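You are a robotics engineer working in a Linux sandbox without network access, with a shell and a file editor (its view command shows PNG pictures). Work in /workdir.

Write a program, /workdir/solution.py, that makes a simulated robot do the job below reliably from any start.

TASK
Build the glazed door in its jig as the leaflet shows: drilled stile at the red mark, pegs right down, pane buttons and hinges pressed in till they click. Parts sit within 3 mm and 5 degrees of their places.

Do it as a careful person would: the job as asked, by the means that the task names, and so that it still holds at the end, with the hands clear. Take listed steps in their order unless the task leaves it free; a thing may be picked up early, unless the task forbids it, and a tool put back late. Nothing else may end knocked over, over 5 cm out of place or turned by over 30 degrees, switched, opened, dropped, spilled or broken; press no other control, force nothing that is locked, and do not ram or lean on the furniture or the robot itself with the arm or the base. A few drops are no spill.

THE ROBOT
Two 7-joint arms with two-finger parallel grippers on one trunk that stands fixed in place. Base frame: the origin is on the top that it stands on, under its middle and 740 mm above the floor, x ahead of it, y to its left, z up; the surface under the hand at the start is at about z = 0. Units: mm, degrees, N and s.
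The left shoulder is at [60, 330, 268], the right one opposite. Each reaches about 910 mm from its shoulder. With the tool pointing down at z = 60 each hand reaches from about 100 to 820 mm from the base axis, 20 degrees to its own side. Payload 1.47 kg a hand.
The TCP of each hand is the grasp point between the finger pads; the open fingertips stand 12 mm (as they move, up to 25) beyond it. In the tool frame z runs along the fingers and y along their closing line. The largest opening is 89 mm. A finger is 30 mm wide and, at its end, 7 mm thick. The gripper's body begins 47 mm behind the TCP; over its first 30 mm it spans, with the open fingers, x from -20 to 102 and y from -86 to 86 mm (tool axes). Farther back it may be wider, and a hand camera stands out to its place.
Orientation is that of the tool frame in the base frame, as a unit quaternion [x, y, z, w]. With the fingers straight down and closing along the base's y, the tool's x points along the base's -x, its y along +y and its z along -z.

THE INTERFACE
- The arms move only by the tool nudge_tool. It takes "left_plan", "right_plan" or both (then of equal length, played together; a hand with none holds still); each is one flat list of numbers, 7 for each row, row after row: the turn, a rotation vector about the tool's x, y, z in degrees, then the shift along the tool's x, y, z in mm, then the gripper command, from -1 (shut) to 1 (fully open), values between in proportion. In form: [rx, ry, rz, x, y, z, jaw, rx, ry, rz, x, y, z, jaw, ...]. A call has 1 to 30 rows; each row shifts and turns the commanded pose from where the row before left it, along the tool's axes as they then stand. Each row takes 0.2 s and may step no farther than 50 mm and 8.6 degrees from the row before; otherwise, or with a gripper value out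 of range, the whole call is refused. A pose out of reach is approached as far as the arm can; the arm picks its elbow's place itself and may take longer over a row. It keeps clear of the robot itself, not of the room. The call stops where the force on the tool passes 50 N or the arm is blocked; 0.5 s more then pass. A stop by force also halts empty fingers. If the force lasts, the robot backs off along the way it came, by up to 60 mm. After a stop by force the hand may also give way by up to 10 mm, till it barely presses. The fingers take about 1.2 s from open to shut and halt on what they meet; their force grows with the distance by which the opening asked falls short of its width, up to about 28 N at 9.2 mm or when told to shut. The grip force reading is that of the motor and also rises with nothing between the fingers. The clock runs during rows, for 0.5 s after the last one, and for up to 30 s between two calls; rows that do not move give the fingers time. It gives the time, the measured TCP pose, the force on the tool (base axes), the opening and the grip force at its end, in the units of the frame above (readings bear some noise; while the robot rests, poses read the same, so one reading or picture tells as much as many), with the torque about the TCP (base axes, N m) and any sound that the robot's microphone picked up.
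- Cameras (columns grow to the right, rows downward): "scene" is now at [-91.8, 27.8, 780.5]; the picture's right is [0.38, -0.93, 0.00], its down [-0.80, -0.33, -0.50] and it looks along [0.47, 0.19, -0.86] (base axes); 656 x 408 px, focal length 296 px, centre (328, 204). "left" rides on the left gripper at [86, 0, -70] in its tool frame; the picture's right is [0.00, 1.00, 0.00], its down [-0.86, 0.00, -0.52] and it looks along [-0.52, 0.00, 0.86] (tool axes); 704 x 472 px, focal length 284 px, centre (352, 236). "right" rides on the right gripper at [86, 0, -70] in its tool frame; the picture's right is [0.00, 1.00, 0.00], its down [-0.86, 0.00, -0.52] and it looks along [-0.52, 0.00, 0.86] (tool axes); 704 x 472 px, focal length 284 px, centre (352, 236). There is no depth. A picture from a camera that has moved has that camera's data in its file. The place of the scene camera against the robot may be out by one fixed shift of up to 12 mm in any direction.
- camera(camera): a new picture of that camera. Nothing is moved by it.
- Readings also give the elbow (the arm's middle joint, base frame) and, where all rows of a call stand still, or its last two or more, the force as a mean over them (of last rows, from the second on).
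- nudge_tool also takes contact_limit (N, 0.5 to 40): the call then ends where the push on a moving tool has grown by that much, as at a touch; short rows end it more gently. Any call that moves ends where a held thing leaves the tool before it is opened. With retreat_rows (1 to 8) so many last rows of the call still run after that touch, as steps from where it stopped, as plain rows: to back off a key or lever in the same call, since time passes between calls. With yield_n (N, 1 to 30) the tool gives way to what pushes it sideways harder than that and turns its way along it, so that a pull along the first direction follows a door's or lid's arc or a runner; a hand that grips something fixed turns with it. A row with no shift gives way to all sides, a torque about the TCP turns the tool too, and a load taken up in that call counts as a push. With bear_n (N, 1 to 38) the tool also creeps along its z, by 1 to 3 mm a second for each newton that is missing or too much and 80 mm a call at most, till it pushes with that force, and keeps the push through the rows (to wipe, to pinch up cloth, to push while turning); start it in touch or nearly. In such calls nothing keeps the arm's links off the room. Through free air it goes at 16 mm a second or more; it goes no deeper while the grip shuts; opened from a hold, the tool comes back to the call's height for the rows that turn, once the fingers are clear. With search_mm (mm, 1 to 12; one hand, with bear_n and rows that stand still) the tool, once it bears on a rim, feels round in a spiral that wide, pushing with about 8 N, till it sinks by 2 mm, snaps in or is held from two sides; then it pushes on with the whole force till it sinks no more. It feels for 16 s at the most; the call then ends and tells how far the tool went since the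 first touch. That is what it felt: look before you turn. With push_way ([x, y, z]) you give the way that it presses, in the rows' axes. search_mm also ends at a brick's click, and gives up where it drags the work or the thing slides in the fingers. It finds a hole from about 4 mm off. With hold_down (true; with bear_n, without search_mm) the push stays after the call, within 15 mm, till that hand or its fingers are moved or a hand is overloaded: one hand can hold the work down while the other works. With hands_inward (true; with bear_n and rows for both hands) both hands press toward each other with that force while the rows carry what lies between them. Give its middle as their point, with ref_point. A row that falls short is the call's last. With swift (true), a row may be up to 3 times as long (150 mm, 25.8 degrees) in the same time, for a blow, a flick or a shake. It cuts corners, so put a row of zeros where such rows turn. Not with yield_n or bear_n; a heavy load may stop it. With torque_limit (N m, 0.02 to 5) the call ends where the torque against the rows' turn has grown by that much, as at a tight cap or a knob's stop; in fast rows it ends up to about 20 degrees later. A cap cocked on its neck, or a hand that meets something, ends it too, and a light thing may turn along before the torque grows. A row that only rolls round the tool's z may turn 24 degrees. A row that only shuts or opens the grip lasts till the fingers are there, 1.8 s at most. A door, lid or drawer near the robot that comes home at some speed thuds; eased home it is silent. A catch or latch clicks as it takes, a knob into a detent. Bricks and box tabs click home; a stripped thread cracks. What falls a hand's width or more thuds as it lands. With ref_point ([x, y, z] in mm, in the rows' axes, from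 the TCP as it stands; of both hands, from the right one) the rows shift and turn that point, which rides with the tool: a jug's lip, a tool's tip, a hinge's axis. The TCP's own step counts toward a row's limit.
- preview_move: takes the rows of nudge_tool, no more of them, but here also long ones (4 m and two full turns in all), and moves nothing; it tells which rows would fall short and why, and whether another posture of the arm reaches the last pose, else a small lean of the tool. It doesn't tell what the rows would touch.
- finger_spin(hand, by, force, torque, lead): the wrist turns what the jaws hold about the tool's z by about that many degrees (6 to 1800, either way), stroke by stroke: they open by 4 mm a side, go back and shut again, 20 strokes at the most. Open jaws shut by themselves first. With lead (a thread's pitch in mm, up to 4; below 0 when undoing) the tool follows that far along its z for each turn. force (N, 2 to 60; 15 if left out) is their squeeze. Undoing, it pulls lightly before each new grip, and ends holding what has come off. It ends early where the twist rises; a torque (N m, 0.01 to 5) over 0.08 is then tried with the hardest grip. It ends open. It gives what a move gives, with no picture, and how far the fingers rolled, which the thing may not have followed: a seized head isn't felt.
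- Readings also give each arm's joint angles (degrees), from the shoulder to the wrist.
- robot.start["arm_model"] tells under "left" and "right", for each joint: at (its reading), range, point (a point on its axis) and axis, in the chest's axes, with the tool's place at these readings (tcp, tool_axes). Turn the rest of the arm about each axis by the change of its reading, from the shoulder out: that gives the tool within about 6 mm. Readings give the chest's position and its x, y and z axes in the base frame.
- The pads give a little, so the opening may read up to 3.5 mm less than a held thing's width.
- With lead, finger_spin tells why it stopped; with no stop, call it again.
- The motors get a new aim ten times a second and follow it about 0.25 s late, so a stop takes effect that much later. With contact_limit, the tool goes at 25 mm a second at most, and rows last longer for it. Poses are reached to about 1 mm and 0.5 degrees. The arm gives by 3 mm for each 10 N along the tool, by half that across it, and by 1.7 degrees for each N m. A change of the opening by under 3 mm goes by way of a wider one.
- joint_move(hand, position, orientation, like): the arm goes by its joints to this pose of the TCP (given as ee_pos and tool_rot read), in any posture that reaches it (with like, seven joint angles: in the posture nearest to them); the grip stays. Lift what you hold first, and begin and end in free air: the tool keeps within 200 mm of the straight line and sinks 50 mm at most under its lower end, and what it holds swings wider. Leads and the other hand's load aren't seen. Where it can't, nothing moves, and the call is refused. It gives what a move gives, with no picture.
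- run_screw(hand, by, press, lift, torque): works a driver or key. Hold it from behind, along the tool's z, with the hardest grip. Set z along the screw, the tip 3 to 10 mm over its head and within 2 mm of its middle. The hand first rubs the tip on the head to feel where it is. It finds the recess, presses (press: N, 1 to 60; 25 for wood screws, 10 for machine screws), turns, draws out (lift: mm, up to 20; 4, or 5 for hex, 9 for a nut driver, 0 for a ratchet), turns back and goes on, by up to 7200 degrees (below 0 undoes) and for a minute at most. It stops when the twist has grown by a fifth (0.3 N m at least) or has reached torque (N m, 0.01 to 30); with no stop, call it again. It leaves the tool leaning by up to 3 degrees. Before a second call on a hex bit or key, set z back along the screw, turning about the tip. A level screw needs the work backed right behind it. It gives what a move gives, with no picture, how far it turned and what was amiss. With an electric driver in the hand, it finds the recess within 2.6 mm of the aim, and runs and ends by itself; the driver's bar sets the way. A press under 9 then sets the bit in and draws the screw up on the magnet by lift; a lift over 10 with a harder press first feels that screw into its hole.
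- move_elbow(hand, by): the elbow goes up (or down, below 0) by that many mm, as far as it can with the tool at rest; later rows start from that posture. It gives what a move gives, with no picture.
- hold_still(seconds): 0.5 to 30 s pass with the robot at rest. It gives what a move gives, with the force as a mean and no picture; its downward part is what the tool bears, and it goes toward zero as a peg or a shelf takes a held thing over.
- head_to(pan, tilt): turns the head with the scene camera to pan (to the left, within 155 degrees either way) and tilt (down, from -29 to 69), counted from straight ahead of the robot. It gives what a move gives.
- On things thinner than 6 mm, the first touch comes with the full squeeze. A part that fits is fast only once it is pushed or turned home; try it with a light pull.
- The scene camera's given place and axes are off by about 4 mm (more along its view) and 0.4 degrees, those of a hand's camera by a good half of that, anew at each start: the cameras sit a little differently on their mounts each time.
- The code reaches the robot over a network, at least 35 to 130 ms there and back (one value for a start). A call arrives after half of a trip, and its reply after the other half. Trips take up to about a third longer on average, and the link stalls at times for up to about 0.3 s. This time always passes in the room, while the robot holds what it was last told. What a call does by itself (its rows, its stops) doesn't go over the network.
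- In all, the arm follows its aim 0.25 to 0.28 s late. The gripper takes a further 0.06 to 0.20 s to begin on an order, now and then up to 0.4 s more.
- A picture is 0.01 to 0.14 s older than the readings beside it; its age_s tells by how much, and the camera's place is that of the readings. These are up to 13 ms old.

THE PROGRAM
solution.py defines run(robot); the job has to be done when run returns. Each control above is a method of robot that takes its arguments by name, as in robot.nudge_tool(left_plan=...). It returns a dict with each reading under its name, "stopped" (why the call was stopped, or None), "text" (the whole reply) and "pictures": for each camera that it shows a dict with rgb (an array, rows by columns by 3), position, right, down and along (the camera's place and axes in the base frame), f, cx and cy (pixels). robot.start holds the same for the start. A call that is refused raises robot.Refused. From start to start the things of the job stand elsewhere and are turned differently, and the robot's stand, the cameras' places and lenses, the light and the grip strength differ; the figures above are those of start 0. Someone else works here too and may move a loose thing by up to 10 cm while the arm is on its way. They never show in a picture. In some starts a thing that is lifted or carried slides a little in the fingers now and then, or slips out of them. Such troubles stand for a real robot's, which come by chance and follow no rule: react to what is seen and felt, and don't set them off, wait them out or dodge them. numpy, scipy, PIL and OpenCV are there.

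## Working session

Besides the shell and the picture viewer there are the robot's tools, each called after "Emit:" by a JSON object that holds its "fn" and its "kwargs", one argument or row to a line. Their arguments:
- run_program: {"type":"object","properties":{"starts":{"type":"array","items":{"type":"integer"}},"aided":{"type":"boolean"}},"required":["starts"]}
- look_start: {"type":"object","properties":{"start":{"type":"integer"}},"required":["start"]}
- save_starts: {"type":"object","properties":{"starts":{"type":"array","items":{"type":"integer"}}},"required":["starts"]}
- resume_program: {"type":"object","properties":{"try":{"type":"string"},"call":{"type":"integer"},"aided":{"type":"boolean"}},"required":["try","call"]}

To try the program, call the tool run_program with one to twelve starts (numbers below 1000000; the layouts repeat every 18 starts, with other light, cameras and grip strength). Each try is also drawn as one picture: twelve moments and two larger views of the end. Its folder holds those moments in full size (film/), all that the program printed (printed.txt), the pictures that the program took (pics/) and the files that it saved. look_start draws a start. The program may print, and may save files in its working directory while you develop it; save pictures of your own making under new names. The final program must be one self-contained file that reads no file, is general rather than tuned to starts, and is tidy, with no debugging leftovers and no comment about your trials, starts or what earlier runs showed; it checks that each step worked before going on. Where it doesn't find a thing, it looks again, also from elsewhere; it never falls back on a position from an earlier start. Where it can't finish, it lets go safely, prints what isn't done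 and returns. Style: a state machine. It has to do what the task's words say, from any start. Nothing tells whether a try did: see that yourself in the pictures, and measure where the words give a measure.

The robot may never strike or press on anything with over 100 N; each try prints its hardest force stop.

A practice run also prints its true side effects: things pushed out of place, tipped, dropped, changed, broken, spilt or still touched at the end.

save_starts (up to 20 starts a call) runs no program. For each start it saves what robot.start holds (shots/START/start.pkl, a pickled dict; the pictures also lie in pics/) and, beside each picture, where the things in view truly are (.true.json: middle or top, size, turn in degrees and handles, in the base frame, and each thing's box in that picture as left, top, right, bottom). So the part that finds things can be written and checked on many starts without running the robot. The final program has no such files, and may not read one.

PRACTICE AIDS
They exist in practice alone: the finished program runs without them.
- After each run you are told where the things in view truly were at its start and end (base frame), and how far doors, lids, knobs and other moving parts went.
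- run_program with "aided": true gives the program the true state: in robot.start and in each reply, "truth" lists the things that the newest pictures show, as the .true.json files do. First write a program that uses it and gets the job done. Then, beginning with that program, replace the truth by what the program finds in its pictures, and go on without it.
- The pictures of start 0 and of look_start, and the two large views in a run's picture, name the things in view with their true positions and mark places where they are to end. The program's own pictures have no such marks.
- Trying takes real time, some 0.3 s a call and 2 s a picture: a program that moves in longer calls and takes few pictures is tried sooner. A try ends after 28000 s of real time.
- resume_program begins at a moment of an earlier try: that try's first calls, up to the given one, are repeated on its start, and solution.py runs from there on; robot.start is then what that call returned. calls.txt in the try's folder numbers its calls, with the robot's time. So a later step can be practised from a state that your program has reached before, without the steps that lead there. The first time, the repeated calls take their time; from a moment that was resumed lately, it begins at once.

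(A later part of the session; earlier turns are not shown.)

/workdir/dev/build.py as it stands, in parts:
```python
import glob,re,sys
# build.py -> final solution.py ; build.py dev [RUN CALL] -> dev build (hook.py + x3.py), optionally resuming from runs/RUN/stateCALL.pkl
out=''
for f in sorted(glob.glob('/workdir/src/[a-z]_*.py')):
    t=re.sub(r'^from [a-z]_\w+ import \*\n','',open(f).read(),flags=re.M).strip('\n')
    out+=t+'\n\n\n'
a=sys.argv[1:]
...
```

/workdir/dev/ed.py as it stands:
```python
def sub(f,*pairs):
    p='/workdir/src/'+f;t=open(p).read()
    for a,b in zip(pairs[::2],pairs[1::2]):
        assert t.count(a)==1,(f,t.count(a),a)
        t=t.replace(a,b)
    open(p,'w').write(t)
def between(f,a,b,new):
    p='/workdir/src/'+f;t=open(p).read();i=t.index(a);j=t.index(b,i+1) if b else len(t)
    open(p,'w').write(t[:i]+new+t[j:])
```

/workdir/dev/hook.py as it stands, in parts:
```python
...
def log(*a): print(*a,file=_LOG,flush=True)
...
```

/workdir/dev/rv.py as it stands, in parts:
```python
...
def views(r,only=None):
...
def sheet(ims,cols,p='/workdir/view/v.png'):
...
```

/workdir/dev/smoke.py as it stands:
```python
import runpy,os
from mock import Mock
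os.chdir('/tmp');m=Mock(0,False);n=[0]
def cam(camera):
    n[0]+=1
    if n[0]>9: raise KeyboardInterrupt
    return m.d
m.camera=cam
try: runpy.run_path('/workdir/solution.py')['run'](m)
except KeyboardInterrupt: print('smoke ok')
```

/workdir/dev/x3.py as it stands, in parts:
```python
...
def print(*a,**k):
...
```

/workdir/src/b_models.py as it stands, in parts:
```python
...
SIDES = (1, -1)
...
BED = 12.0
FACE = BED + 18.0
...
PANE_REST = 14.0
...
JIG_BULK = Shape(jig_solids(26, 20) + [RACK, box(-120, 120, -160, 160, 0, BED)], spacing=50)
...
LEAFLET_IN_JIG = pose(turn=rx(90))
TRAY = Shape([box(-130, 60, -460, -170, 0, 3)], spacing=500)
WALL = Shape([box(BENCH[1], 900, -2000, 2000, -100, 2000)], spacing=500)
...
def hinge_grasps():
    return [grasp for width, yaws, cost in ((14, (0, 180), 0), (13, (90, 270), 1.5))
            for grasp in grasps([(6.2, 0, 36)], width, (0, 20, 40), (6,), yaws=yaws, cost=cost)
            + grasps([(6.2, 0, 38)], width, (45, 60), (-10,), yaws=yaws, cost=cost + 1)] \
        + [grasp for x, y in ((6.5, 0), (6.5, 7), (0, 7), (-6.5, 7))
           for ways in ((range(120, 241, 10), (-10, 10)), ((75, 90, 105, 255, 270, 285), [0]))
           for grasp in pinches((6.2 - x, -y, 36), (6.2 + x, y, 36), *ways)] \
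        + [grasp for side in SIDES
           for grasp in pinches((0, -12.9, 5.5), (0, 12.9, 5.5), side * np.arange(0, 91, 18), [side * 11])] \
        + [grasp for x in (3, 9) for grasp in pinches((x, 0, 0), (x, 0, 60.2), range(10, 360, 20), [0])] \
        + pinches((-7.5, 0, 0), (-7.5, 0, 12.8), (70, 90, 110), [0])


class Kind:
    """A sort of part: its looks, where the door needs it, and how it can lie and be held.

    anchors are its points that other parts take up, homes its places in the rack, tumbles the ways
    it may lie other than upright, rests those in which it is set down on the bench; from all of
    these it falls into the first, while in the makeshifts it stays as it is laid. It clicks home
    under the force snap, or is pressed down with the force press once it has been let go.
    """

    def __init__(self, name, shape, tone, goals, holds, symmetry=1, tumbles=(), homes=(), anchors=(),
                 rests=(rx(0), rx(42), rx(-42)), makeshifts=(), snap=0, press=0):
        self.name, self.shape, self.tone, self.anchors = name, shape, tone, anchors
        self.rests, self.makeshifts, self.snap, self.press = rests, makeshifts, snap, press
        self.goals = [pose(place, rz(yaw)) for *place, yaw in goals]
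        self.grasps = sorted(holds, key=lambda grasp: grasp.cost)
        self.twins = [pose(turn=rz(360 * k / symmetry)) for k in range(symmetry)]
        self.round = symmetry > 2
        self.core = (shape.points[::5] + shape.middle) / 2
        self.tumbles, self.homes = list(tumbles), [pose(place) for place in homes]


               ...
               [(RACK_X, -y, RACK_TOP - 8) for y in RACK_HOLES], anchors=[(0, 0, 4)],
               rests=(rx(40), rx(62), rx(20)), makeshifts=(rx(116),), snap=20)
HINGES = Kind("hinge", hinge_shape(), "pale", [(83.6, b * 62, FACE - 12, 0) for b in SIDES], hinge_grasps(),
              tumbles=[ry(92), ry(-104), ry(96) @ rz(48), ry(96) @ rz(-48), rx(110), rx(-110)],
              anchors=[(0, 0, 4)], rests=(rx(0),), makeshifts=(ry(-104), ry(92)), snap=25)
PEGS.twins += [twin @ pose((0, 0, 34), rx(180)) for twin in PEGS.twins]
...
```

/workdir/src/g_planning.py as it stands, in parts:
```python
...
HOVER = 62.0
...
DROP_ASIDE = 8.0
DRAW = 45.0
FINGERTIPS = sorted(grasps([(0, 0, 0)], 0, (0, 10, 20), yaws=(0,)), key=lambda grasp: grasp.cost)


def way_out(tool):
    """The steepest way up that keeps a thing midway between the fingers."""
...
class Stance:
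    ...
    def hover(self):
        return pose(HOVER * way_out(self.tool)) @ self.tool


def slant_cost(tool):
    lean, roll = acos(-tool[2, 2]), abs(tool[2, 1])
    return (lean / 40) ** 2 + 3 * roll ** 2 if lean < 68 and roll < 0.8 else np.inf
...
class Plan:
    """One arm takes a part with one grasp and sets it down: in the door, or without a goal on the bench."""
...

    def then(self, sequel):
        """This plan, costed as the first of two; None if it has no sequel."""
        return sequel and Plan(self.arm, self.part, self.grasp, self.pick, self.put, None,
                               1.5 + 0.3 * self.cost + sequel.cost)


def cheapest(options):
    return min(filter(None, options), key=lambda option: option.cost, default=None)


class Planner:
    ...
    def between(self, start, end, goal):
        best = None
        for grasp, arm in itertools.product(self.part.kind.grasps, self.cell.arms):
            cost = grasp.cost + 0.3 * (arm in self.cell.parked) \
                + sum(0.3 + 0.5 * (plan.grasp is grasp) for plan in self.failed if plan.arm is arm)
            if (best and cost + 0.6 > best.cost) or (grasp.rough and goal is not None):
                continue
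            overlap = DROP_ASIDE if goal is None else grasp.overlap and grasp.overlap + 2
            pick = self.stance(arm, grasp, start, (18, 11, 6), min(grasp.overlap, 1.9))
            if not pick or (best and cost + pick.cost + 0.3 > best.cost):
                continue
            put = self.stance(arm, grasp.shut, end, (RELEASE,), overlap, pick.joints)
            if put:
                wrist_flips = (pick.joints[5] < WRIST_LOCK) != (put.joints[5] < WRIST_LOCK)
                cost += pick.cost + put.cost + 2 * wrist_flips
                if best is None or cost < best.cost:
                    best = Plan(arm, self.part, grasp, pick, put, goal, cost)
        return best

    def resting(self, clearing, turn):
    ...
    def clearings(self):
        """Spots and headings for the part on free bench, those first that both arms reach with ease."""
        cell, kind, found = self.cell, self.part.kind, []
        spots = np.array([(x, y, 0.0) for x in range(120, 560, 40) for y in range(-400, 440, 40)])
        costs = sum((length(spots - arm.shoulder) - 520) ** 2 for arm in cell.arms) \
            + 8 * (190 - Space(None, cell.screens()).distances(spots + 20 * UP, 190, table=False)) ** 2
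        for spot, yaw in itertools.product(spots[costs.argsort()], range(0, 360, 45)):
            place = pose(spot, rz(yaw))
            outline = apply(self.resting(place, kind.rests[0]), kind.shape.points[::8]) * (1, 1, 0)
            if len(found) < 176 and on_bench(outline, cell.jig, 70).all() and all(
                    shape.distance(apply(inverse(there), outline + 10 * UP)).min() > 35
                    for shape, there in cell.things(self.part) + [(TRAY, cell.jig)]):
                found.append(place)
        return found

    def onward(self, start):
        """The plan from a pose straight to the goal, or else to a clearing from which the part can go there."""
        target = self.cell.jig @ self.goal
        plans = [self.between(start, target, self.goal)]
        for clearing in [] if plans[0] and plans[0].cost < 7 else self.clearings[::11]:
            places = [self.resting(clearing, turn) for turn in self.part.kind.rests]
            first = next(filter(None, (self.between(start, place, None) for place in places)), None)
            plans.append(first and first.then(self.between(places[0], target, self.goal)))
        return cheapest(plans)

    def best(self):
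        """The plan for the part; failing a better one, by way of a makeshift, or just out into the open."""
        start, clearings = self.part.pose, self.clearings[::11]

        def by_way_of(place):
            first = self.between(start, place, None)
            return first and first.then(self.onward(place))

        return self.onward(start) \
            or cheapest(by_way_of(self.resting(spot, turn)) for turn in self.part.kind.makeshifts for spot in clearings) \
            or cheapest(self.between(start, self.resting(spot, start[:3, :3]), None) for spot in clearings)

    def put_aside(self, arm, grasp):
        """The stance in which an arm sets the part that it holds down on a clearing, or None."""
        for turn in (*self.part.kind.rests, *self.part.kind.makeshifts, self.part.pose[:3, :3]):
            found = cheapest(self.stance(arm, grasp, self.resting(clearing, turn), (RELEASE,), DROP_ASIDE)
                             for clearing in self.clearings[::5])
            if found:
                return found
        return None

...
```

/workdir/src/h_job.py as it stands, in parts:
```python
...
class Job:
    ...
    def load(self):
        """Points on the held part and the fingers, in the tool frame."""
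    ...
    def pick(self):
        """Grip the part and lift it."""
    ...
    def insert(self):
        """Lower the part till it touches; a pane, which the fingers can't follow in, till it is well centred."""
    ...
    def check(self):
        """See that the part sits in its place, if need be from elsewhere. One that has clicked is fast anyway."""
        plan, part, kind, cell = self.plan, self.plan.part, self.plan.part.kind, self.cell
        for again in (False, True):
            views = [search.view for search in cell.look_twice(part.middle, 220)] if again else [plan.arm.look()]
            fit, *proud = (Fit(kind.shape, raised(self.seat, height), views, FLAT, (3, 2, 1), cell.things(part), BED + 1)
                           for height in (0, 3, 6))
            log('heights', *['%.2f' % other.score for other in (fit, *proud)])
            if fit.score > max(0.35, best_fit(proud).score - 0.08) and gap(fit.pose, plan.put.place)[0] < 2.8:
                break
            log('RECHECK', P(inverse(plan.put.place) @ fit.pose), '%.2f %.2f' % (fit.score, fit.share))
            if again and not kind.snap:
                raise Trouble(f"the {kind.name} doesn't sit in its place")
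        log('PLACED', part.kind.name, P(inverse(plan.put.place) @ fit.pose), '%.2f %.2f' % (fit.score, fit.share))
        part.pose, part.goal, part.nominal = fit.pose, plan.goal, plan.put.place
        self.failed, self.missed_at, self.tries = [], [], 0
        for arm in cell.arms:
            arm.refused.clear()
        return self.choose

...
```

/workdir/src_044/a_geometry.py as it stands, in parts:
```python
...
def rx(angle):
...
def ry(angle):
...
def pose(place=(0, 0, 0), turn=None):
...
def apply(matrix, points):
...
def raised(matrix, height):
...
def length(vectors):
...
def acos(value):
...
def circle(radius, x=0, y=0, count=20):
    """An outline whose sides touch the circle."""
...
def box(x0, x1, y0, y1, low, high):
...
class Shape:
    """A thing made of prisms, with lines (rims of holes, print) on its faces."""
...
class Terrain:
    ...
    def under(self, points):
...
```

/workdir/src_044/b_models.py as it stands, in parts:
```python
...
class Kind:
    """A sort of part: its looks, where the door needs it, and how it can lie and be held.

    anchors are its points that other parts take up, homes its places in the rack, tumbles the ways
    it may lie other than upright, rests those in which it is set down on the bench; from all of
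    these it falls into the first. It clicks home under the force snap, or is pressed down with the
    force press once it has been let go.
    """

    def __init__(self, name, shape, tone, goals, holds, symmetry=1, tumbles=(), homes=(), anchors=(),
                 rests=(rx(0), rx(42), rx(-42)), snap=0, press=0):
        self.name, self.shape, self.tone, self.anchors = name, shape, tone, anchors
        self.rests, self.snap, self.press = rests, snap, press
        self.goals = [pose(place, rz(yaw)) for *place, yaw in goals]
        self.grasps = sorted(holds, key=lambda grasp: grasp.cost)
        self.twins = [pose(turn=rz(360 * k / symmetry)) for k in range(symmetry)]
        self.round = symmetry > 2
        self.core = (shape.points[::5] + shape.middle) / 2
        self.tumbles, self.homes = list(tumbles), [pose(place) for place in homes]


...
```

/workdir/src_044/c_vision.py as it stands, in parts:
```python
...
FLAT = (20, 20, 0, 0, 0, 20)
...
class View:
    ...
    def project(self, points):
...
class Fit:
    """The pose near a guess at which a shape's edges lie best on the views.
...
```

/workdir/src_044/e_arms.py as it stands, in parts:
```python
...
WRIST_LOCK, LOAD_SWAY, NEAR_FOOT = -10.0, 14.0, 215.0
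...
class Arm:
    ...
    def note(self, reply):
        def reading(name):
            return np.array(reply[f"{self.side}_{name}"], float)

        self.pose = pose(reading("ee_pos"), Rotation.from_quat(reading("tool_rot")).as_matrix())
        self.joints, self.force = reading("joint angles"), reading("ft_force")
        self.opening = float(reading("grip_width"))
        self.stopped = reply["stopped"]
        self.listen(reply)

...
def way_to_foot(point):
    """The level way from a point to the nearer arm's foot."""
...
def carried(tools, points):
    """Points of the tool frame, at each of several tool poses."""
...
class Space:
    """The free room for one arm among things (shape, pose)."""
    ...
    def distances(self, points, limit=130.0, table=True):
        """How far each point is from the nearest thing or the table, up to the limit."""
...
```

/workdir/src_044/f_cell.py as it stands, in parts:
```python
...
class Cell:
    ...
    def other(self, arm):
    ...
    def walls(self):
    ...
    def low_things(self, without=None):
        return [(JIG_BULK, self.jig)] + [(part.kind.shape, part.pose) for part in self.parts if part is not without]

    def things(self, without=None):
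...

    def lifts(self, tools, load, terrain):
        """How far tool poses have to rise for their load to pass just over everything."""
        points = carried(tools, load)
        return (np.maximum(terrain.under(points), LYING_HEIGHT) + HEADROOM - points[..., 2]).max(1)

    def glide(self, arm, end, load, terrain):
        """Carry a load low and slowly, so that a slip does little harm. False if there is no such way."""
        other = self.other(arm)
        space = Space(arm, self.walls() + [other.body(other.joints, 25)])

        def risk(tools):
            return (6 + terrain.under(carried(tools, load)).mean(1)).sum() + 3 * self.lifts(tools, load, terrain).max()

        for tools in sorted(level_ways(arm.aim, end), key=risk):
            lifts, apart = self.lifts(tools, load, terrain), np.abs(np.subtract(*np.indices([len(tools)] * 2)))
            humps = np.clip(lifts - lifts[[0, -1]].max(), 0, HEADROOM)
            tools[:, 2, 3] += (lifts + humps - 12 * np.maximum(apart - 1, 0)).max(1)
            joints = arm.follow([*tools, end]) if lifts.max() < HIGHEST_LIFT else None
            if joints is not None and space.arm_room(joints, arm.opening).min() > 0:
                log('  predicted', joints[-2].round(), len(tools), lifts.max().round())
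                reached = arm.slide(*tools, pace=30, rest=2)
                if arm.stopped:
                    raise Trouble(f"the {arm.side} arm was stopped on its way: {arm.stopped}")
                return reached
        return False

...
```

```bash
cd /workdir && python3 - <<'E'
import sys;sys.path.insert(0,'dev')
from ed import *
sub('b_models.py','''    these it falls into the first, while in the makeshifts it stays as it is laid. It clicks home
    under the force snap, or is pressed down with the force press once it has been let go.''','''    these it falls into the first. It clicks home under the force snap, or is pressed down with the
    force press once it has been let go.''',"rx(-42)), makeshifts=(), snap=0","rx(-42)), snap=0",
"self.rests, self.makeshifts, self.snap, self.press = rests, makeshifts, snap, press","self.rests, self.snap, self.press = rests, snap, press",
" makeshifts=(rx(116),),",""," makeshifts=(ry(-104), ry(92)),","",
"[(83.6, b * 62, FACE - 12, 0) for b in SIDES]","[(83.6, y, FACE - 12, 0) for y in (-62, 62)]")
sub('g_planning.py',"for turn in self.part.kind.makeshifts for","for turn in self.part.kind.tumbles for","*self.part.kind.makeshifts,","*self.part.kind.tumbles,",
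"failing a better one, by way of a makeshift, or just out into the open.","failing a better one, it is laid on another side, or just out in the open.")
sub('f_cell.py','''            return (6 + terrain.under(carried(tools, load)).mean(1)).sum() + 3 * self.lifts(tools, load, terrain).max()
''','''            from_walls = Space(None, self.walls()).distances(tools[:, :3, 3] * (1, 1, 0), 200, table=False)
            return (6 + terrain.under(carried(tools, load)).mean(1) + 200 * np.exp(-from_walls / 40)).sum() \\
                + 3 * self.lifts(tools, load, terrain).max()
''','"""Carry a load low and slowly, so that a slip does little harm. False if there is no such way."""','"""Carry a load low and over open ground, so that a slip does little harm. False if there is no such way."""')
E
grep -B7 -m1 "TROUBLE the fingers don't" runs/045_start101/log.txt | grep -v "pic " | cut -c1-150;grep -B30 -m1 "TROUBLE the fingers don't" runs/045_start101/log.txt | grep "STATE app"; echo; awk '/PLACED short/{f=1} /approach.*button/{f=0} f' runs/045_start96/log.txt | grep -E -B2 "TROUBLE" | grep -v "pic \|^--" | cut -c1-150 | head -20;  awk '/PLACED short/{f=1} /approach.*button/{f=0} f' runs/045_start96/log.txt | grep -E "INSPECT|STATE app|PLACED" | cut -c1-120
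```

```text
sight [-1.1 -0.5  0. ] r[0. 0. 0.] 2.34
  #521 t575.8 r1056 nudge l [196.6, -294.2, 63.9] F [-0.2, 0.1, -0.2] w 71.4   
STATE pick 521
sight [ 0.2 -0.2  0. ] r[ 0.   0.  -0.1] 1.96
  #523 t577.4 r1059 nudge l [195.8, -294.5, 50.9] F [0.2, 0.6, -0.3] w 71.4  {'contact_limit': 5} left hand out of reach, approached as far as the arm
TROUBLE the fingers don't get down beside the pane
STATE approach 516 pane left [25.  0. 26.] lean 28 cost 5.6 

  predicted [ 41. -15.  -7. 165.  -3.  31. -53.] 24 12.0
  #437 t605.6 r1071 nudge l [308.2, -114.9, 55.0] F [0.0, -0.1, 1.4] w 43.7 [ 56  22   5 119  -3  39 -24]  stopped in row 11 (left hand): the held thi
TROUBLE the left arm was stopped on its way: stopped in row 11 (left hand): the held thing left the tool; the commanded pose is now the measured one
  #532 t684.9 r1196 nudge l [294.3, -201.3, 41.2] F [-0.4, 0.1, -0.7] w 43.8   stopped in row 5 (left hand): the held thing left the tool; the command
STATE carry 532
TROUBLE the pane isn't in the fingers as it should be
  #546 t708.1 r1224 nudge l [297.4, -199.5, 58.8] F [-0.1, -0.8, 0.6] w 43.7   
STATE carry 546
TROUBLE the pane isn't in the fingers as it should be
sight [-0.1  0.3 -0.1] r[ 0. -0. -0.] 2.36
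  #558 t727.8 r1250 nudge l [293.4, -189.2, 41.2] F [0.4, 0.7, 2.0] w 71.7  {'contact_limit': 5} stopped in row 5 (left hand): the force on the tool c
TROUBLE the fingers don't get down beside the pane
sight [-0.2  0.3  0.1] r[-0.  0. -0.] 2.34
  #570 t747.0 r1274 nudge l [293.6, -190.5, 40.5] F [0.0, 0.4, 1.7] w 71.8  {'contact_limit': 5} stopped in row 5 (left hand): the force on the tool c
TROUBLE the fingers don't get down beside the pane
  predicted [ 66.  19.  -5. 120.  -7.  55. -25.] 15 15.0
  #588 t776.4 r1310 nudge r [295.8, -92.0, 79.3] F [0.2, -0.7, 0.4] w 43.7 [ 63  -6  -8 152 -32  43  -7]  stopped in row 9 (right hand): the held thin
TROUBLE the right arm was stopped on its way: stopped in row 9 (right hand): the held thing left the tool; the commanded pose is now the measured one
PLACED short bar [0.6 0.8 0. ] r[0.  0.  0.1] 0.84 0.94
STATE approach 374 pane right [ 0. -0. 22.] lean 0 cost 1.2 
PLACED pane [0.4 0.1 0. ] r[0.  0.  0.2] 0.82 0.86
STATE approach 399 pane left [-0.  0. 22.] lean 0 cost 1.2 
PLACED pane [-0.5 -0.4  0. ] r[ 0.  0. -0.] 0.76 1.00
STATE approach 427 pane left [ 0. -0. 22.] lean 0 cost 1.5 
INSPECT pane [ 308. -116.   34.] 2.39 -> ([300.0, -201.7, 12.9], 'tilt 16 0.94 1.42')
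INSPECT pane [ 241. -271.   16.] 2.43 -> ([240.1, -271.0, 15.4], 'tilt 1 0.84 1.33')
STATE approach 497 pane left [-0.  0. 22.] lean 0 cost 1.8 
PLACED pane [ 0. -1.  0.] r[0. 0. 0.] 0.77 0.87
STATE approach 524 pane left [ 0. -0. 22.] lean 0 cost 1.8 
INSPECT pane [ 301. -199.   18.] 3.00 -> ([303.2, -199.6, 13.7], 'tilt 17 0.87 1.37')
STATE approach 538 pane left [-0.  0. 22.] lean 0 cost 2.3 
INSPECT pane [ 304. -199.   38.] 3.00 -> ([301.6, -199.8, 12.7], 'tilt 17 0.83 1.33')
STATE approach 552 pane left [-10.   0.  24.] lean 8 cost 2.8 
INSPECT pane [ 301. -200.   13.] 3.00 -> ([301.0, -200.0, 13.4], 'tilt 16 0.85 1.35')
STATE approach 564 pane left [10.  0. 24.] lean 8 cost 2.9 
INSPECT pane [ 301. -201.   13.] 3.00 -> ([301.4, -199.9, 12.7], 'tilt 16 0.72 1.22')
STATE approach 576 pane right [ 6.  0. 25.] lean 16 cost 3.3 
INSPECT pane [303. -84.  54.] 3.00 -> ([292.9, -141.5, 11.2], 'tilt 11 0.76 1.24')
STATE approach 594 pane right [-0.  0. 22.] lean 0 cost 1.6 
PLACED pane [-0.8  0.6  0. ] r[0. 0. 0.] 0.83 0.94
```

```bash
cd /workdir && python3 dev/build.py dev && OMP_NUM_THREADS=1 python3 dev/smoke.py 2>&1 | tail -3; ls runs/045_start101/state1086.pkl runs/045_start91/state1069.pkl runs/045_start97/state262.pkl; python3 dev/build.py dev 045_start101 1086
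```

```text
smoke ok
runs/045_start101/state1086.pkl
runs/045_start97/state262.pklls: cannot access 'runs/045_start91/state1069.pkl': No such file or directory
```

Emit:
{"fn": "resume_program", "kwargs": {
  "try": "045_start101",
  "call": 1086
}}

```text
start 101: the program ran to its end; ended at 2680 s after 8237 calls; force stops 0; side effects: none; picture: runs/046_start101/film.png
truly, at the start (base frame, mm): drilled hinge stile middle [288.0, 283.0, 9.0], turned 180.0 degrees; plain stile middle [295.0, 353.0, 9.0], turned 3.0 degrees; door rail middle [291.0, 428.0, 9.0], turned 1.0 degrees; door rail middle [162.0, 512.0, 9.0], turned 12.0 degrees; long glazing bar middle [354.0, -267.0, 9.0], turned -85.0 degrees; short glazing bar middle [458.0, -282.0, 9.0], turned 128.0 degrees; corner peg middle [440.0, 207.0, 21.0], turned -90.0 degrees; frosted pane middle [202.0, -194.0, 16.0], turned -93.0 degrees; corner peg middle [440.0, 165.0, 21.0], turned -90.0 degrees; frosted pane middle [197.0, -318.0, 16.0], turned -87.0 degrees; corner peg middle [440.0, 123.0, 21.0], turned -90.0 degrees; frosted pane middle [279.0, -189.0, 16.0], turned -90.0 degrees; corner peg middle [440.0, 81.0, 21.0], turned -90.0 degrees; frosted pane middle [282.0, -320.0, 16.0], turned -90.0 degrees; pane button middle [440.0, 39.0, 17.0], turned -90.0 degrees; pane button middle [440.0, -3.0, 17.0], turned -90.0 degrees
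truly, at the end (base frame, mm): drilled hinge stile middle [356.0, 60.0, 21.0], turned -90.0 degrees; plain stile middle [203.0, 60.0, 21.0], turned 90.0 degrees; door rail middle [280.0, 177.0, 21.0], turned 0.0 degrees; door rail middle [280.0, -57.0, 21.0], turned -180.0 degrees; long glazing bar middle [280.0, 60.0, 21.0], turned -90.0 degrees; short glazing bar middle [280.0, 60.0, 21.0], turned 180.0 degrees; corner peg middle [200.0, 180.0, 29.0], turned -101.0 degrees; frosted pane middle [312.0, 7.0, 27.0], turned -90.0 degrees; corner peg middle [359.0, 180.0, 29.0], turned -79.0 degrees; frosted pane middle [248.0, 9.0, 27.0], turned 90.0 degrees; corner peg middle [200.0, -60.0, 29.0], turned -101.0 degrees; frosted pane middle [312.0, 111.0, 27.0], turned -90.0 degrees; frosted pane middle [248.0, 112.0, 27.0], turned -90.0 degrees; pane button middle [312.0, 167.0, 33.0], turned -75.0 degrees; pane button middle [248.0, 168.0, 33.0], turned -76.0 degrees; pane button middle [248.0, -47.0, 33.0], turned -105.0 degrees
Not done: hinge
```

```bash
cd /workdir; grep -E "STATE (approach|give|put_back|draw)|TROUBLE|INSPECT|PLACED|SLID|^held" runs/046_start101/log.txt | cut -c1-130 | head -30
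```

```text
STATE approach 1662 hinge left [-17.   0. -12.] lean 108 cost 3.3 stage
TROUBLE the fingers don't get down beside the hinge
INSPECT hinge [462. 129.  22.] 3.00 -> ([462.0, 129.5, 21.6], 'tilt 108 0.51 0.83')
STATE approach 2224 hinge right [-17.   0. -12.] lean 108 cost 3.6 stage
TROUBLE the fingers don't get down beside the hinge
INSPECT hinge [462. 129.  22.] 3.00 -> ([463.0, 129.3, 21.7], 'tilt 106 0.53 0.83')
STATE approach 2598 hinge right [-29.   0.   6.] lean 90 cost 3.7 stage
held [ 1.2  0.1 -0.9] r[-0.1  0.2 -0.2] 0.50 0.50
held [ 2.  -0.1 -1.1] r[-0.3 -0.1  0. ] 0.46 0.47
held [ 1.7 -0.  -0.9] r[-0.2 -0.3  0.1] 0.48 0.49
INSPECT hinge [ 461. -261.   21.] 3.00 -> ([466.8, -272.0, 12.6], 'tilt 91 0.52 0.99')
STATE approach 3129 hinge right [-21.   0.  -6.] lean 90 cost 2.1 stage
held [-0.9 -0.  -1.2] r[0.  0.9 0.1] 0.50 0.51
held [-1.  0. -1.] r[-0.   0.8  0.1] 0.45 0.45
held [-1.   0.1 -1. ] r[-0.1  0.9  0.1] 0.47 0.48
INSPECT hinge [ 469. -274.   13.] 3.00 -> ([469.9, -273.7, 13.5], 'tilt 91 0.56 1.02')
STATE approach 3713 hinge right [-21.   0.  -6.] lean 90 cost 2.3 stage
held [-0.9  0.   0.7] r[-0.1  0.3  0.1] 0.46 0.46
held [-0.4 -0.   0.1] r[ 0.   0.4 -0. ] 0.51 0.51
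held [-0.7 -0.1  0.4] r[-0.1  0.6  0.1] 0.47 0.48
INSPECT hinge [ 496. -255.   14.] 3.00 -> ([496.1, -255.3, 12.9], 'tilt 91 0.52 0.99')
STATE approach 4246 hinge right [-21.   0.  -6.] lean 90 cost 2.2 stage
TROUBLE the hinge isn't in the fingers as it should be
INSPECT hinge [ 497. -256.   42.] 3.00 -> ([499.5, -253.4, 13.3], 'tilt 91 0.51 0.99')
STATE approach 4851 hinge right [-14.   0.  30.] lean 90 cost 2.6 stage
held [ 1.4  0.4 -1.3] r[ 0.2 -0.7 -0.2] 0.49 0.50
held [ 1.   0.4 -1.2] r[ 0.  -0.2 -0.2] 0.53 0.52
held [ 1.4  0.5 -1.2] r[ 0.2 -0.4 -0.2] 0.49 0.48
INSPECT hinge [ 472. -251.   14.] 3.00 -> ([472.2, -250.0, 13.7], 'tilt 92 0.58 1.06')
STATE approach 5473 hinge right [-21.   0.  -6.] lean 90 cost 2.6 stage
```

```bash
cd /workdir && grep -B3 "TROUBLE the fingers" runs/046_start101/log.txt | grep nudge | grep contact | cut -c1-150; python3 - <<'E'
import sys,pickle;sys.path.insert(0,'dev')
from ed import *
sub('g_planning.py',"""for y in range(-400, 440, 40)])
""","""for y in range(-400, 440, 40)])
        spots = spots[[length(way_to_foot(spot)) > NEAR_FOOT + 40 for spot in spots]]
""")
import glob
for f in glob.glob('runs/045_start101/state10[89]*.pkl')+glob.glob('runs/045_start91/state10[3-9]?.pkl'):
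    jig,arms,ps,ls=pickle.load(open(f,'rb'))
    ps=[(p[0],p[1],1,p[3],p[4]) if p[0]==8 and p[2]==0 else p for p in ps]
    pickle.dump((jig,arms,ps,ls),open(f,'wb'));print(f)
E
cat dev/st.py | head -20
```

```text
  #1668 t1093.9 r1551 nudge l [459.6, 96.4, 55.0] F [0.1, 0.0, 0.5] w 36.9  {'contact_limit': 5} stopped in row 5 (left hand): the force on the tool c
  #2232 t1211.5 r1880 nudge r [462.0, 94.9, 60.1] F [0.4, 0.4, 0.4] w 31.4  {'contact_limit': 5} stopped in row 5 (right hand): the force on the tool 
runs/045_start101/state1086.pkl
runs/045_start91/state1049.pkl
runs/045_start91/state1092.pkl
from rv import *
from mock import Mock
def cell_at(r,n=None):
    d=rundir(r);n=n or max(int(os.path.basename(f)[5:-4]) for f in glob.glob(d+'/state*.pkl'))
    c=Cell(Mock(int(d.split('start')[-1])%18,False));c.jig,arms,ps,c.last=pickle.load(open(f'{d}/state{n}.pkl','rb'))
    for k,p,g,w,nom in ps:
        q=Part(STEPS[k],p,w);q.goal=None if g is None else q.kind.goals[g];q.nominal=nom;c.parts.append(q)
    return c
```

```bash
cd /workdir && sed -i 's/pinches((0, -12.9, 5.5), (0, 12.9, 5.5)/pinches((0, -12.9, 4), (0, 12.9, 4)/' src/b_models.py && ls runs/045_start101/state1003.pkl && DROP=5 python3 dev/build.py dev 045_start101 1003
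```

```text
runs/045_start101/state1003.pkl
```

Emit:
{"fn": "resume_program", "kwargs": {
  "try": "045_start101",
  "call": 1003
}}

```text
start 101: the program ran to its end; ended at 1621 s after 388 calls; force stops 0; side effects: none; picture: runs/047_start101/film.png
truly, at the start (base frame, mm): drilled hinge stile middle [288.0, 283.0, 9.0], turned 180.0 degrees; plain stile middle [295.0, 353.0, 9.0], turned 3.0 degrees; door rail middle [291.0, 428.0, 9.0], turned 1.0 degrees; door rail middle [162.0, 512.0, 9.0], turned 12.0 degrees; long glazing bar middle [354.0, -267.0, 9.0], turned -85.0 degrees; short glazing bar middle [458.0, -282.0, 9.0], turned 128.0 degrees; corner peg middle [440.0, 207.0, 21.0], turned -90.0 degrees; frosted pane middle [202.0, -194.0, 16.0], turned -93.0 degrees; corner peg middle [440.0, 165.0, 21.0], turned -90.0 degrees; frosted pane middle [197.0, -318.0, 16.0], turned -87.0 degrees; corner peg middle [440.0, 123.0, 21.0], turned -90.0 degrees; frosted pane middle [279.0, -189.0, 16.0], turned -90.0 degrees; corner peg middle [440.0, 81.0, 21.0], turned -90.0 degrees; frosted pane middle [282.0, -320.0, 16.0], turned -90.0 degrees; pane button middle [440.0, 39.0, 17.0], turned -90.0 degrees; pane button middle [440.0, -3.0, 17.0], turned -90.0 degrees
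truly, at the end (base frame, mm): drilled hinge stile middle [357.0, 61.0, 21.0], turned -90.0 degrees; plain stile middle [203.0, 60.0, 21.0], turned 90.0 degrees; door rail middle [280.0, 178.0, 21.0], turned 0.0 degrees; door rail middle [280.0, -57.0, 21.0], turned 180.0 degrees; long glazing bar middle [280.0, 60.0, 21.0], turned -90.0 degrees; short glazing bar middle [280.0, 60.0, 21.0], turned -180.0 degrees; corner peg middle [200.0, 180.0, 29.0], turned -101.0 degrees; frosted pane middle [313.0, 8.0, 27.0], turned -90.0 degrees; corner peg middle [360.0, 180.0, 29.0], turned -79.0 degrees; frosted pane middle [248.0, 9.0, 27.0], turned 90.0 degrees; corner peg middle [200.0, -59.0, 29.0], turned -101.0 degrees; frosted pane middle [313.0, 111.0, 27.0], turned -90.0 degrees; corner peg middle [360.0, -60.0, 29.0], turned -101.0 degrees; frosted pane middle [248.0, 112.0, 27.0], turned -90.0 degrees; pane button middle [312.0, 168.0, 33.0], turned -75.0 degrees; pane button middle [248.0, 168.0, 33.0], turned -76.0 degrees
```

```bash
cd /workdir; grep -E "STATE (approach|give|put_back|draw)|TROUBLE|INSPECT|PLACED|SLID" runs/047_start101/log.txt | sed 's/STATE approach/A/; s/INSPECT hinge/I/; s/hinge //' | cut -c1-100 | head -70
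```

```text
A 1004 left [ 6. -0. 61.] lean 0 cost 1.0 
TROUBLE TD
I [328. 103. 107.] 1.83 -> ([327.1, 103.8, 58.8], 'tilt 0 0.52 0.93')
A 1025 right [ 6. -0. 61.] lean 0 cost 0.8 
TROUBLE TD
I [328. 103.  94.] 3.00 -> ([327.4, 103.2, 60.1], 'tilt 1 0.62 1.04')
A 1046 left [ 6. -0. 61.] lean 0 cost 0.8 
TROUBLE TD
I [349.  42.  97.] 3.00 -> ([350.4, 42.0, 60.1], 'tilt 0 0.51 0.91')
A 1066 right [ 6. -0. 61.] lean 0 cost 0.8 
TROUBLE TD
I [351.  41.  96.] 3.00 -> ([350.9, 42.4, 59.0], 'tilt 1 0.63 1.00')
A 1087 left [ 6. -0. 61.] lean 0 cost 0.8 
TROUBLE TD
I [351.  43.  97.] 3.00 -> ([352.3, 42.7, 60.3], 'tilt 0 0.52 0.92')
A 1107 right [ 6. -0. 61.] lean 0 cost 0.8 
PLACED [-0.5 -0.2  0. ] r[ 0.   0.  -0.1] 0.62 0.77
A 1125 left [ 6.  0. 61.] lean 0 cost 1.2 
TROUBLE TD
I [398. 411.  84.] 1.91 -> ([396.2, 409.7, 30.1], 'tilt 1 0.50 0.93')
A 1145 left [ 6. -0. 61.] lean 0 cost 0.7 
TROUBLE TD
I [326. 296.  84.] 3.00 -> ([323.5, 294.4, 29.8], 'tilt 1 0.52 0.91')
A 1165 left [ 6.  0. 61.] lean 0 cost 1.3 
TROUBLE the isn't in the fingers as it should be
I [323. 295.  59.] 3.00 -> ([323.7, 293.8, 29.5], 'tilt 1 0.49 0.91')
A 1180 right [ 6. -0. 61.] lean 0 cost 1.4 
TROUBLE TD
I [356. 157. 121.] 3.00 -> ([392.9, 116.8, 32.7], 'tilt 122 0.57 0.97')
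A 1202 left [ 6. 21. 30.] lean 105 cost 8.3 stage
TROUBLE the isn't where it was
I [393. 117.  33.] 3.00 -> ([393.5, 117.7, 30.0], 'tilt 124 0.52 0.96')
STATE draw_away 1215
I [438. 118.  30.] 3.00 -> ([395.6, 119.3, 28.2], 'tilt 127 0.53 0.94')
A 1230 right [ 6. 21. 30.] lean 105 cost 8.5 stage
TROUBLE the fingers don't get down beside the hinge
I [396. 120.  28.] 3.00 -> ([395.8, 120.1, 28.7], 'tilt 125 0.55 0.98')
A 1242 left [ 6. 21. 30.] lean 105 cost 8.7 stage
TROUBLE the fingers don't get down beside the hinge
I [396. 120.  29.] 3.00 -> ([396.5, 120.2, 28.4], 'tilt 129 0.53 0.97')
A 1256 left [ 6. 21. 30.] lean 105 cost 8.7 stage
TROUBLE the fingers don't get down beside the hinge
I [398. 124.  28.] 3.00 -> ([397.8, 124.1, 28.0], 'tilt 133 0.52 0.97')
A 1268 right [ 6. 21. 30.] lean 105 cost 9.3 stage
TROUBLE TD
I [ 218. -147.   74.] 3.00 -> ([245.1, -141.3, 17.8], 'tilt 90 0.57 1.05')
A 1290 right [-17.   0.  38.] lean 60 cost 5.0 stage
TROUBLE the fingers don't get down beside the hinge
I [ 245. -143.   18.] 3.00 -> ([244.8, -141.5, 17.2], 'tilt 90 0.60 1.08')
A 1303 right [-17.   0.  38.] lean 60 cost 5.4 stage
TROUBLE the fingers don't get down beside the hinge
I [ 245. -142.   17.] 3.00 -> ([244.8, -141.4, 17.4], 'tilt 90 0.60 1.09')
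A 1315 right [-17.   0.  38.] lean 60 cost 5.6 stage
TROUBLE the fingers don't get down beside the hinge
I [ 245. -142.   17.] 3.00 -> ([244.9, -141.3, 17.0], 'tilt 90 0.61 1.09')
A 1327 right [-20.   0.  42.] lean 60 cost 5.8 stage
TROUBLE the right arm was stopped on its way: stopped (right hand): the held thing left the tool; th
I [338. -41. 141.] 3.00 -> ([288.4, -110.7, 20.4], 'tilt 78 0.50 0.97')
A 1346 left [-15.   0.  46.] lean 40 cost 4.3 stage
I [359. 319.  30.] 3.00 -> ([359.4, 319.4, 29.8], 'tilt 0 0.60 1.04')
A 1369 left [ 6.  0. 61.] lean 0 cost 0.9 
SLID [ 3.1 -0.1  2.7] r[-0.1 -2.   0.1] 0.30 0.50
PLACED [-0.6 -0.4  0. ] r[ 0.   0.  -0.8] 0.45 0.82
```

```bash
cd /workdir && grep -E "#(1288|1290|1301|1303) pic" runs/047_start101/log.txt; cat > /tmp/v.py <<'E'
import sys,re;sys.path.insert(0,'/workdir/dev')
from rv import *
ns=[int(m) for m in re.findall(r'#(?:1288|1290) pic (\d+)',open('/workdir/runs/047_start101/log.txt').read())]
vs=views('047_start101',ns)
jig=pickle.load(open('/workdir/runs/047_start101/state1290.pkl','rb'))[0]
ims=[]
for v in vs:
    g=np.stack(np.meshgrid(np.arange(-170,110,.7),np.arange(-140,-490,-.7),14),-1)[:,:,0]
    im=cv2.remap(v.rgb,v.project(apply(jig,g)).astype(np.float32),None,cv2.INTER_CUBIC)
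    for x in range(-150,110,50):
        for y in range(-150,-490,-50): cv2.circle(im,(round((x+170)/.7),round((-140-y)/.7)),1,(255,0,0),-1)
    ims.append(im)
sheet(ims,2)
E
python3 /tmp/v.py
```

```text
  #1288 pic 71 right
  #1290 pic 72 right
  #1301 pic 75 right
  #1303 pic 76 right
```

View /workdir/view/v.png

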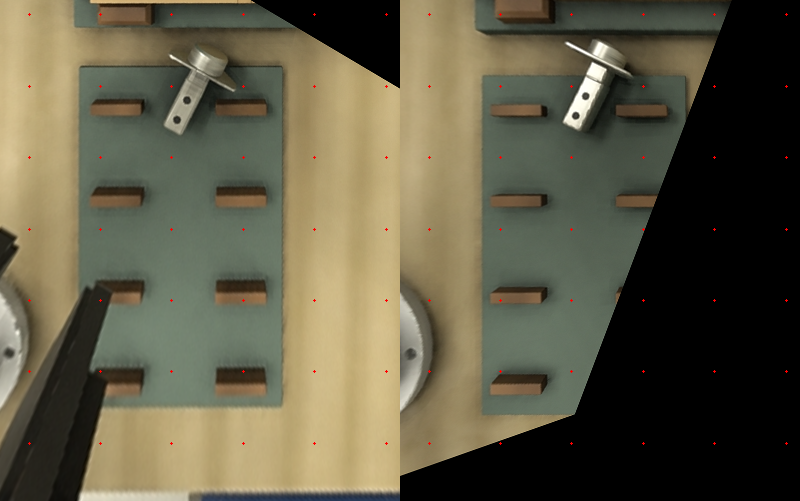

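```bash
cd /workdir && python3 - <<'E'
import sys;sys.path.insert(0,'dev')
from ed import *
sub('b_models.py',"TRAY = Shape([box(-130, 60, -460, -170, 0, 3)], spacing=500)",
"""TRAY = Shape([box(x - 18, x + 18, y - 3, y + 3, 0, PANE_REST) for x in (-88, -1) for y in (-218, -281, -348, -411)]
             + [box(-118, 29, -438, -190, 0, 4)], spacing=500)""")
sub('f_cell.py',"""        return [(JIG_BULK, self.jig)] + [(part.kind.shape, part.pose) for part in self.parts if part is not without]
""","""        return [(JIG_BULK, self.jig), (TRAY, self.jig)] \\
            + [(part.kind.shape, part.pose) for part in self.parts if part is not without]
""")
sub('g_planning.py',"cell.things(self.part) + [(TRAY, cell.jig)]","cell.things(self.part)",
"""            cost = grasp.cost + 0.3 * (arm in self.cell.parked) \\
                + sum(0.3 + 0.5 * (plan.grasp is grasp) for plan in self.failed if plan.arm is arm)
""","""            cost = grasp.cost + 0.3 * (arm in self.cell.parked) + 0.3 * sum(plan.arm is arm for plan in self.failed)
""",
"cost += pick.cost + put.cost + 2 * wrist_flips","""failures = sum(pick.resembles(plan.pick) for plan in self.failed)
                cost += pick.cost + put.cost + 2 * wrist_flips + failures ** 3""",
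'''        return pose(HOVER * way_out(self.tool)) @ self.tool
''','''        return pose(HOVER * way_out(self.tool)) @ self.tool

    def resembles(self, other):
        return length((self.tool - other.tool)[:3, 3]) < 12 and acos(self.tool[:3, 2] @ other.tool[:3, 2]) < 14
''')
between('g_planning.py','    def best(self):','    def put_aside','''    def best(self):
        """The plan for the part; failing an easy one, it is laid on another side, or just out in the open."""
        start = self.part.pose
        plans = [self.onward(start)]
        for clearing in [] if plans[0] and plans[0].cost < EASY else self.clearings[::11]:
            for place in (self.resting(clearing, turn) for turn in self.part.kind.tumbles):
                first = self.between(start, place, None)
                plans.append(first and first.then(self.onward(place)))
            first = self.between(start, self.resting(clearing, start[:3, :3]), None)
            plans.append(first and first.at_cost(EASY + first.cost))
        return cheapest(plans)

''')
between('g_planning.py','    def then(self','def cheapest','''    def at_cost(self, cost):
        return Plan(self.arm, self.part, self.grasp, self.pick, self.put, self.goal, cost)

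    def then(self, sequel):
        """This plan, costed as the first of two; None if it has no sequel."""
        return sequel and self.at_cost(1.5 + 0.3 * self.cost + sequel.cost)


''')
sub('g_planning.py',"plans[0].cost < 7 else","plans[0].cost < EASY else","DRAW = 45.0\n","DRAW = 45.0\nEASY = 7.0\n")
E
cd dev; sed -n '40,60p' t_plan.py | cut -c1-200; time OMP_NUM_THREADS=1 timeout 500 python3 t_plan.py 0 1 2 4 7 13 17 2>&1 | cut -c1-330
```

```text
            def sl(*tools,**o): a.joints=a.follow(tools)[-1];a.aim=tools[-1];sl.n=len(tools);sl.h=max(apply(t,load)[:,2].min() for t in tools);return True
            a.slide=sl
            if c.glide(a,p.put.tool,load,ter): s+=f'({sl.n},{sl.h:.0f})' if sl.n>45 or sl.h>62 else ''
            else:
                W=list(level_ways(a.aim,p.put.tool));L=[c.lifts(w,load,ter) for w in W];ok=[w for w,l in zip(W,L) if l.max()<110]
                for w in ok: w[:,2,3]+=c.lifts(w,load,ter).max()
                F=[j for j in (a.follow([*w,p.put.tool]) for w in ok) if j is not None]
                s+=f'!NG';print(n,k.name,a.side,p.pick.tool[:2,3].round(),'L0 %.0f'%L[0][0],len(ok),len(F),a.joints.round().astype(int),p.put.joints.round().astype(int),flush=True)
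                if not c.travel(a,p.put.joints,p.put.hover,part,load[::3]): s+='!CARRY';a.joints=p.put.joints
            part.pose=p.put.place;part.goal=p.goal
            if p.goal is not None: break
    return s+f' | {cnt[0]} moves {time.time()-T0:.0f}s'
if __name__=='__main__':
    for s in Pool(2).imap(job,[int(a) for a in sys.argv[1:]] or range(18)): print(s,flush=True)
0: DR r PL l RA l l PE l l l/20 l LO r SH r PA r l l l PA l l r r HI l(27,64) l(30,64) | 39 moves 14s
1: DR r PL r RA l/30 l(39,80) PE l l r r LO r SH r PA l l/8(14,66) l/28S(39,66) l l PA l l r r(12,66) HI l(34,64) l(32,64) | 38 moves 12s
2: DR r PL l RA l/15 l(53,40) PE l l r r LO r SH r PA r l/8 l/16 l PA l l(9,66) r r HI l(30,64) l(43,66) | 34 moves 8s
4: DR r PL r RA r r PE r r r r LO r/20S(52,66) r(18,66) SH r/15 PA r/8 r(14,66) r/8 r/8 PA r r r r(12,66) HI r(53,64) r(31,66) | 26 moves 8s
17 drilled stile right [269. 276.] L0 277 0 0 [69 41  2 81 -2 58 75] [ 47  14   6 122  -2  44 144]
7: DR r PL r RA r/15 r PE r r r r LO r/15 SH r/33S(50,66) r(23,66) PA r r(14,63) r/8 r/28 PA r r(9,66) r r HI r(43,64) r(29,66) | 28 moves 13s
13: DR r PL r RA l l/15 PE l l l l LO r SH r/30 PA r l r/16 r PA r r(9,66) r r HI l(32,64) l(34,64) | 32 moves 8s
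17: DR r!NG PL l RA l/15 l PE l l r r LO r SH l/30(16,130) PA l l/8 l l/28(33,66) PA l l(9,66) r r/15 HI l(35,64) l(30,64) | 37 moves 11s
real	0m42.134s
user	1m13.114s
sys	0m1.522s
```

```bash
cd /workdir && python3 dev/build.py && awk 'length>120{print FILENAME": "FNR": "length}' solution.py; python3 - <<'E'
import re,collections,tokenize
c=collections.Counter(t.string for t in tokenize.generate_tokens(open('solution.py').readline) if t.type==1)
import ast
tree=ast.parse(open('solution.py').read());names=set()
for n in ast.walk(tree):
    if isinstance(n,(ast.FunctionDef,ast.ClassDef)): names.add(n.name)
    if isinstance(n,ast.Name) and isinstance(n.ctx,ast.Store): names.add(n.id)
    if isinstance(n,ast.arg): names.add(n.arg)
st={n.attr for n in ast.walk(tree) if isinstance(n,ast.Attribute) and isinstance(n.ctx,ast.Store)}
ld={n.attr for n in ast.walk(tree) if isinstance(n,ast.Attribute) and isinstance(n.ctx,ast.Load)}
print([n for n in names if c[n]==1], st-ld)
for f in ast.walk(tree):
    if isinstance(f,ast.FunctionDef):
        S={n.id for n in ast.walk(f) if isinstance(n,ast.Name) and isinstance(n.ctx,ast.Store)}|{a.arg for a in f.args.args}
        L={n.id for n in ast.walk(f) if isinstance(n,ast.Name) and isinstance(n.ctx,ast.Load)}
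        if S-L-{'_'}: print(f.name,S-L-{'_'})
E
wc -l solution.py; grep -n "print(" solution.py
```

```text
solution.py: 2093: 121
['run'] {'force'}
lifts {'self'}
2162 solution.py
1772:                print(f"{state.__name__}: {trouble}")
2147:        print("Not done:", ", ".join(kind.name for kind, _ in self.open_goals()))
```

```bash
cd /workdir && grep -n "\.force" dev/hook.py dev/x3.py dev/smoke.py dev/mock.py | head -3; python3 - <<'E'
import sys;sys.path.insert(0,'dev')
from ed import *
sub('e_arms.py','''        self.joints, self.force = reading("joint angles"), reading("ft_force")
        self.opening = float(reading("grip_width"))
''','''        self.joints, self.opening = reading("joint angles"), float(reading("grip_width"))
''')
sub('f_cell.py','    def lifts(self, tools, load, terrain):','    @staticmethod\n    def lifts(tools, load, terrain):')
sub('h_job.py','''            fit, *proud = (Fit(kind.shape, raised(self.seat, height), views, FLAT, (3, 2, 1), cell.things(part), BED + 1)
                           for height in (0, 3, 6))''','''            fit, *proud = (Fit(kind.shape, raised(self.seat, height), views, screens=cell.things(part), floor=BED + 1)
                           for height in (0, 3, 6))''')
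E
python3 dev/build.py dev && OMP_NUM_THREADS=1 python3 dev/smoke.py 2>&1 | tail -3; cp -r src src_048
```

```text
smoke ok
```

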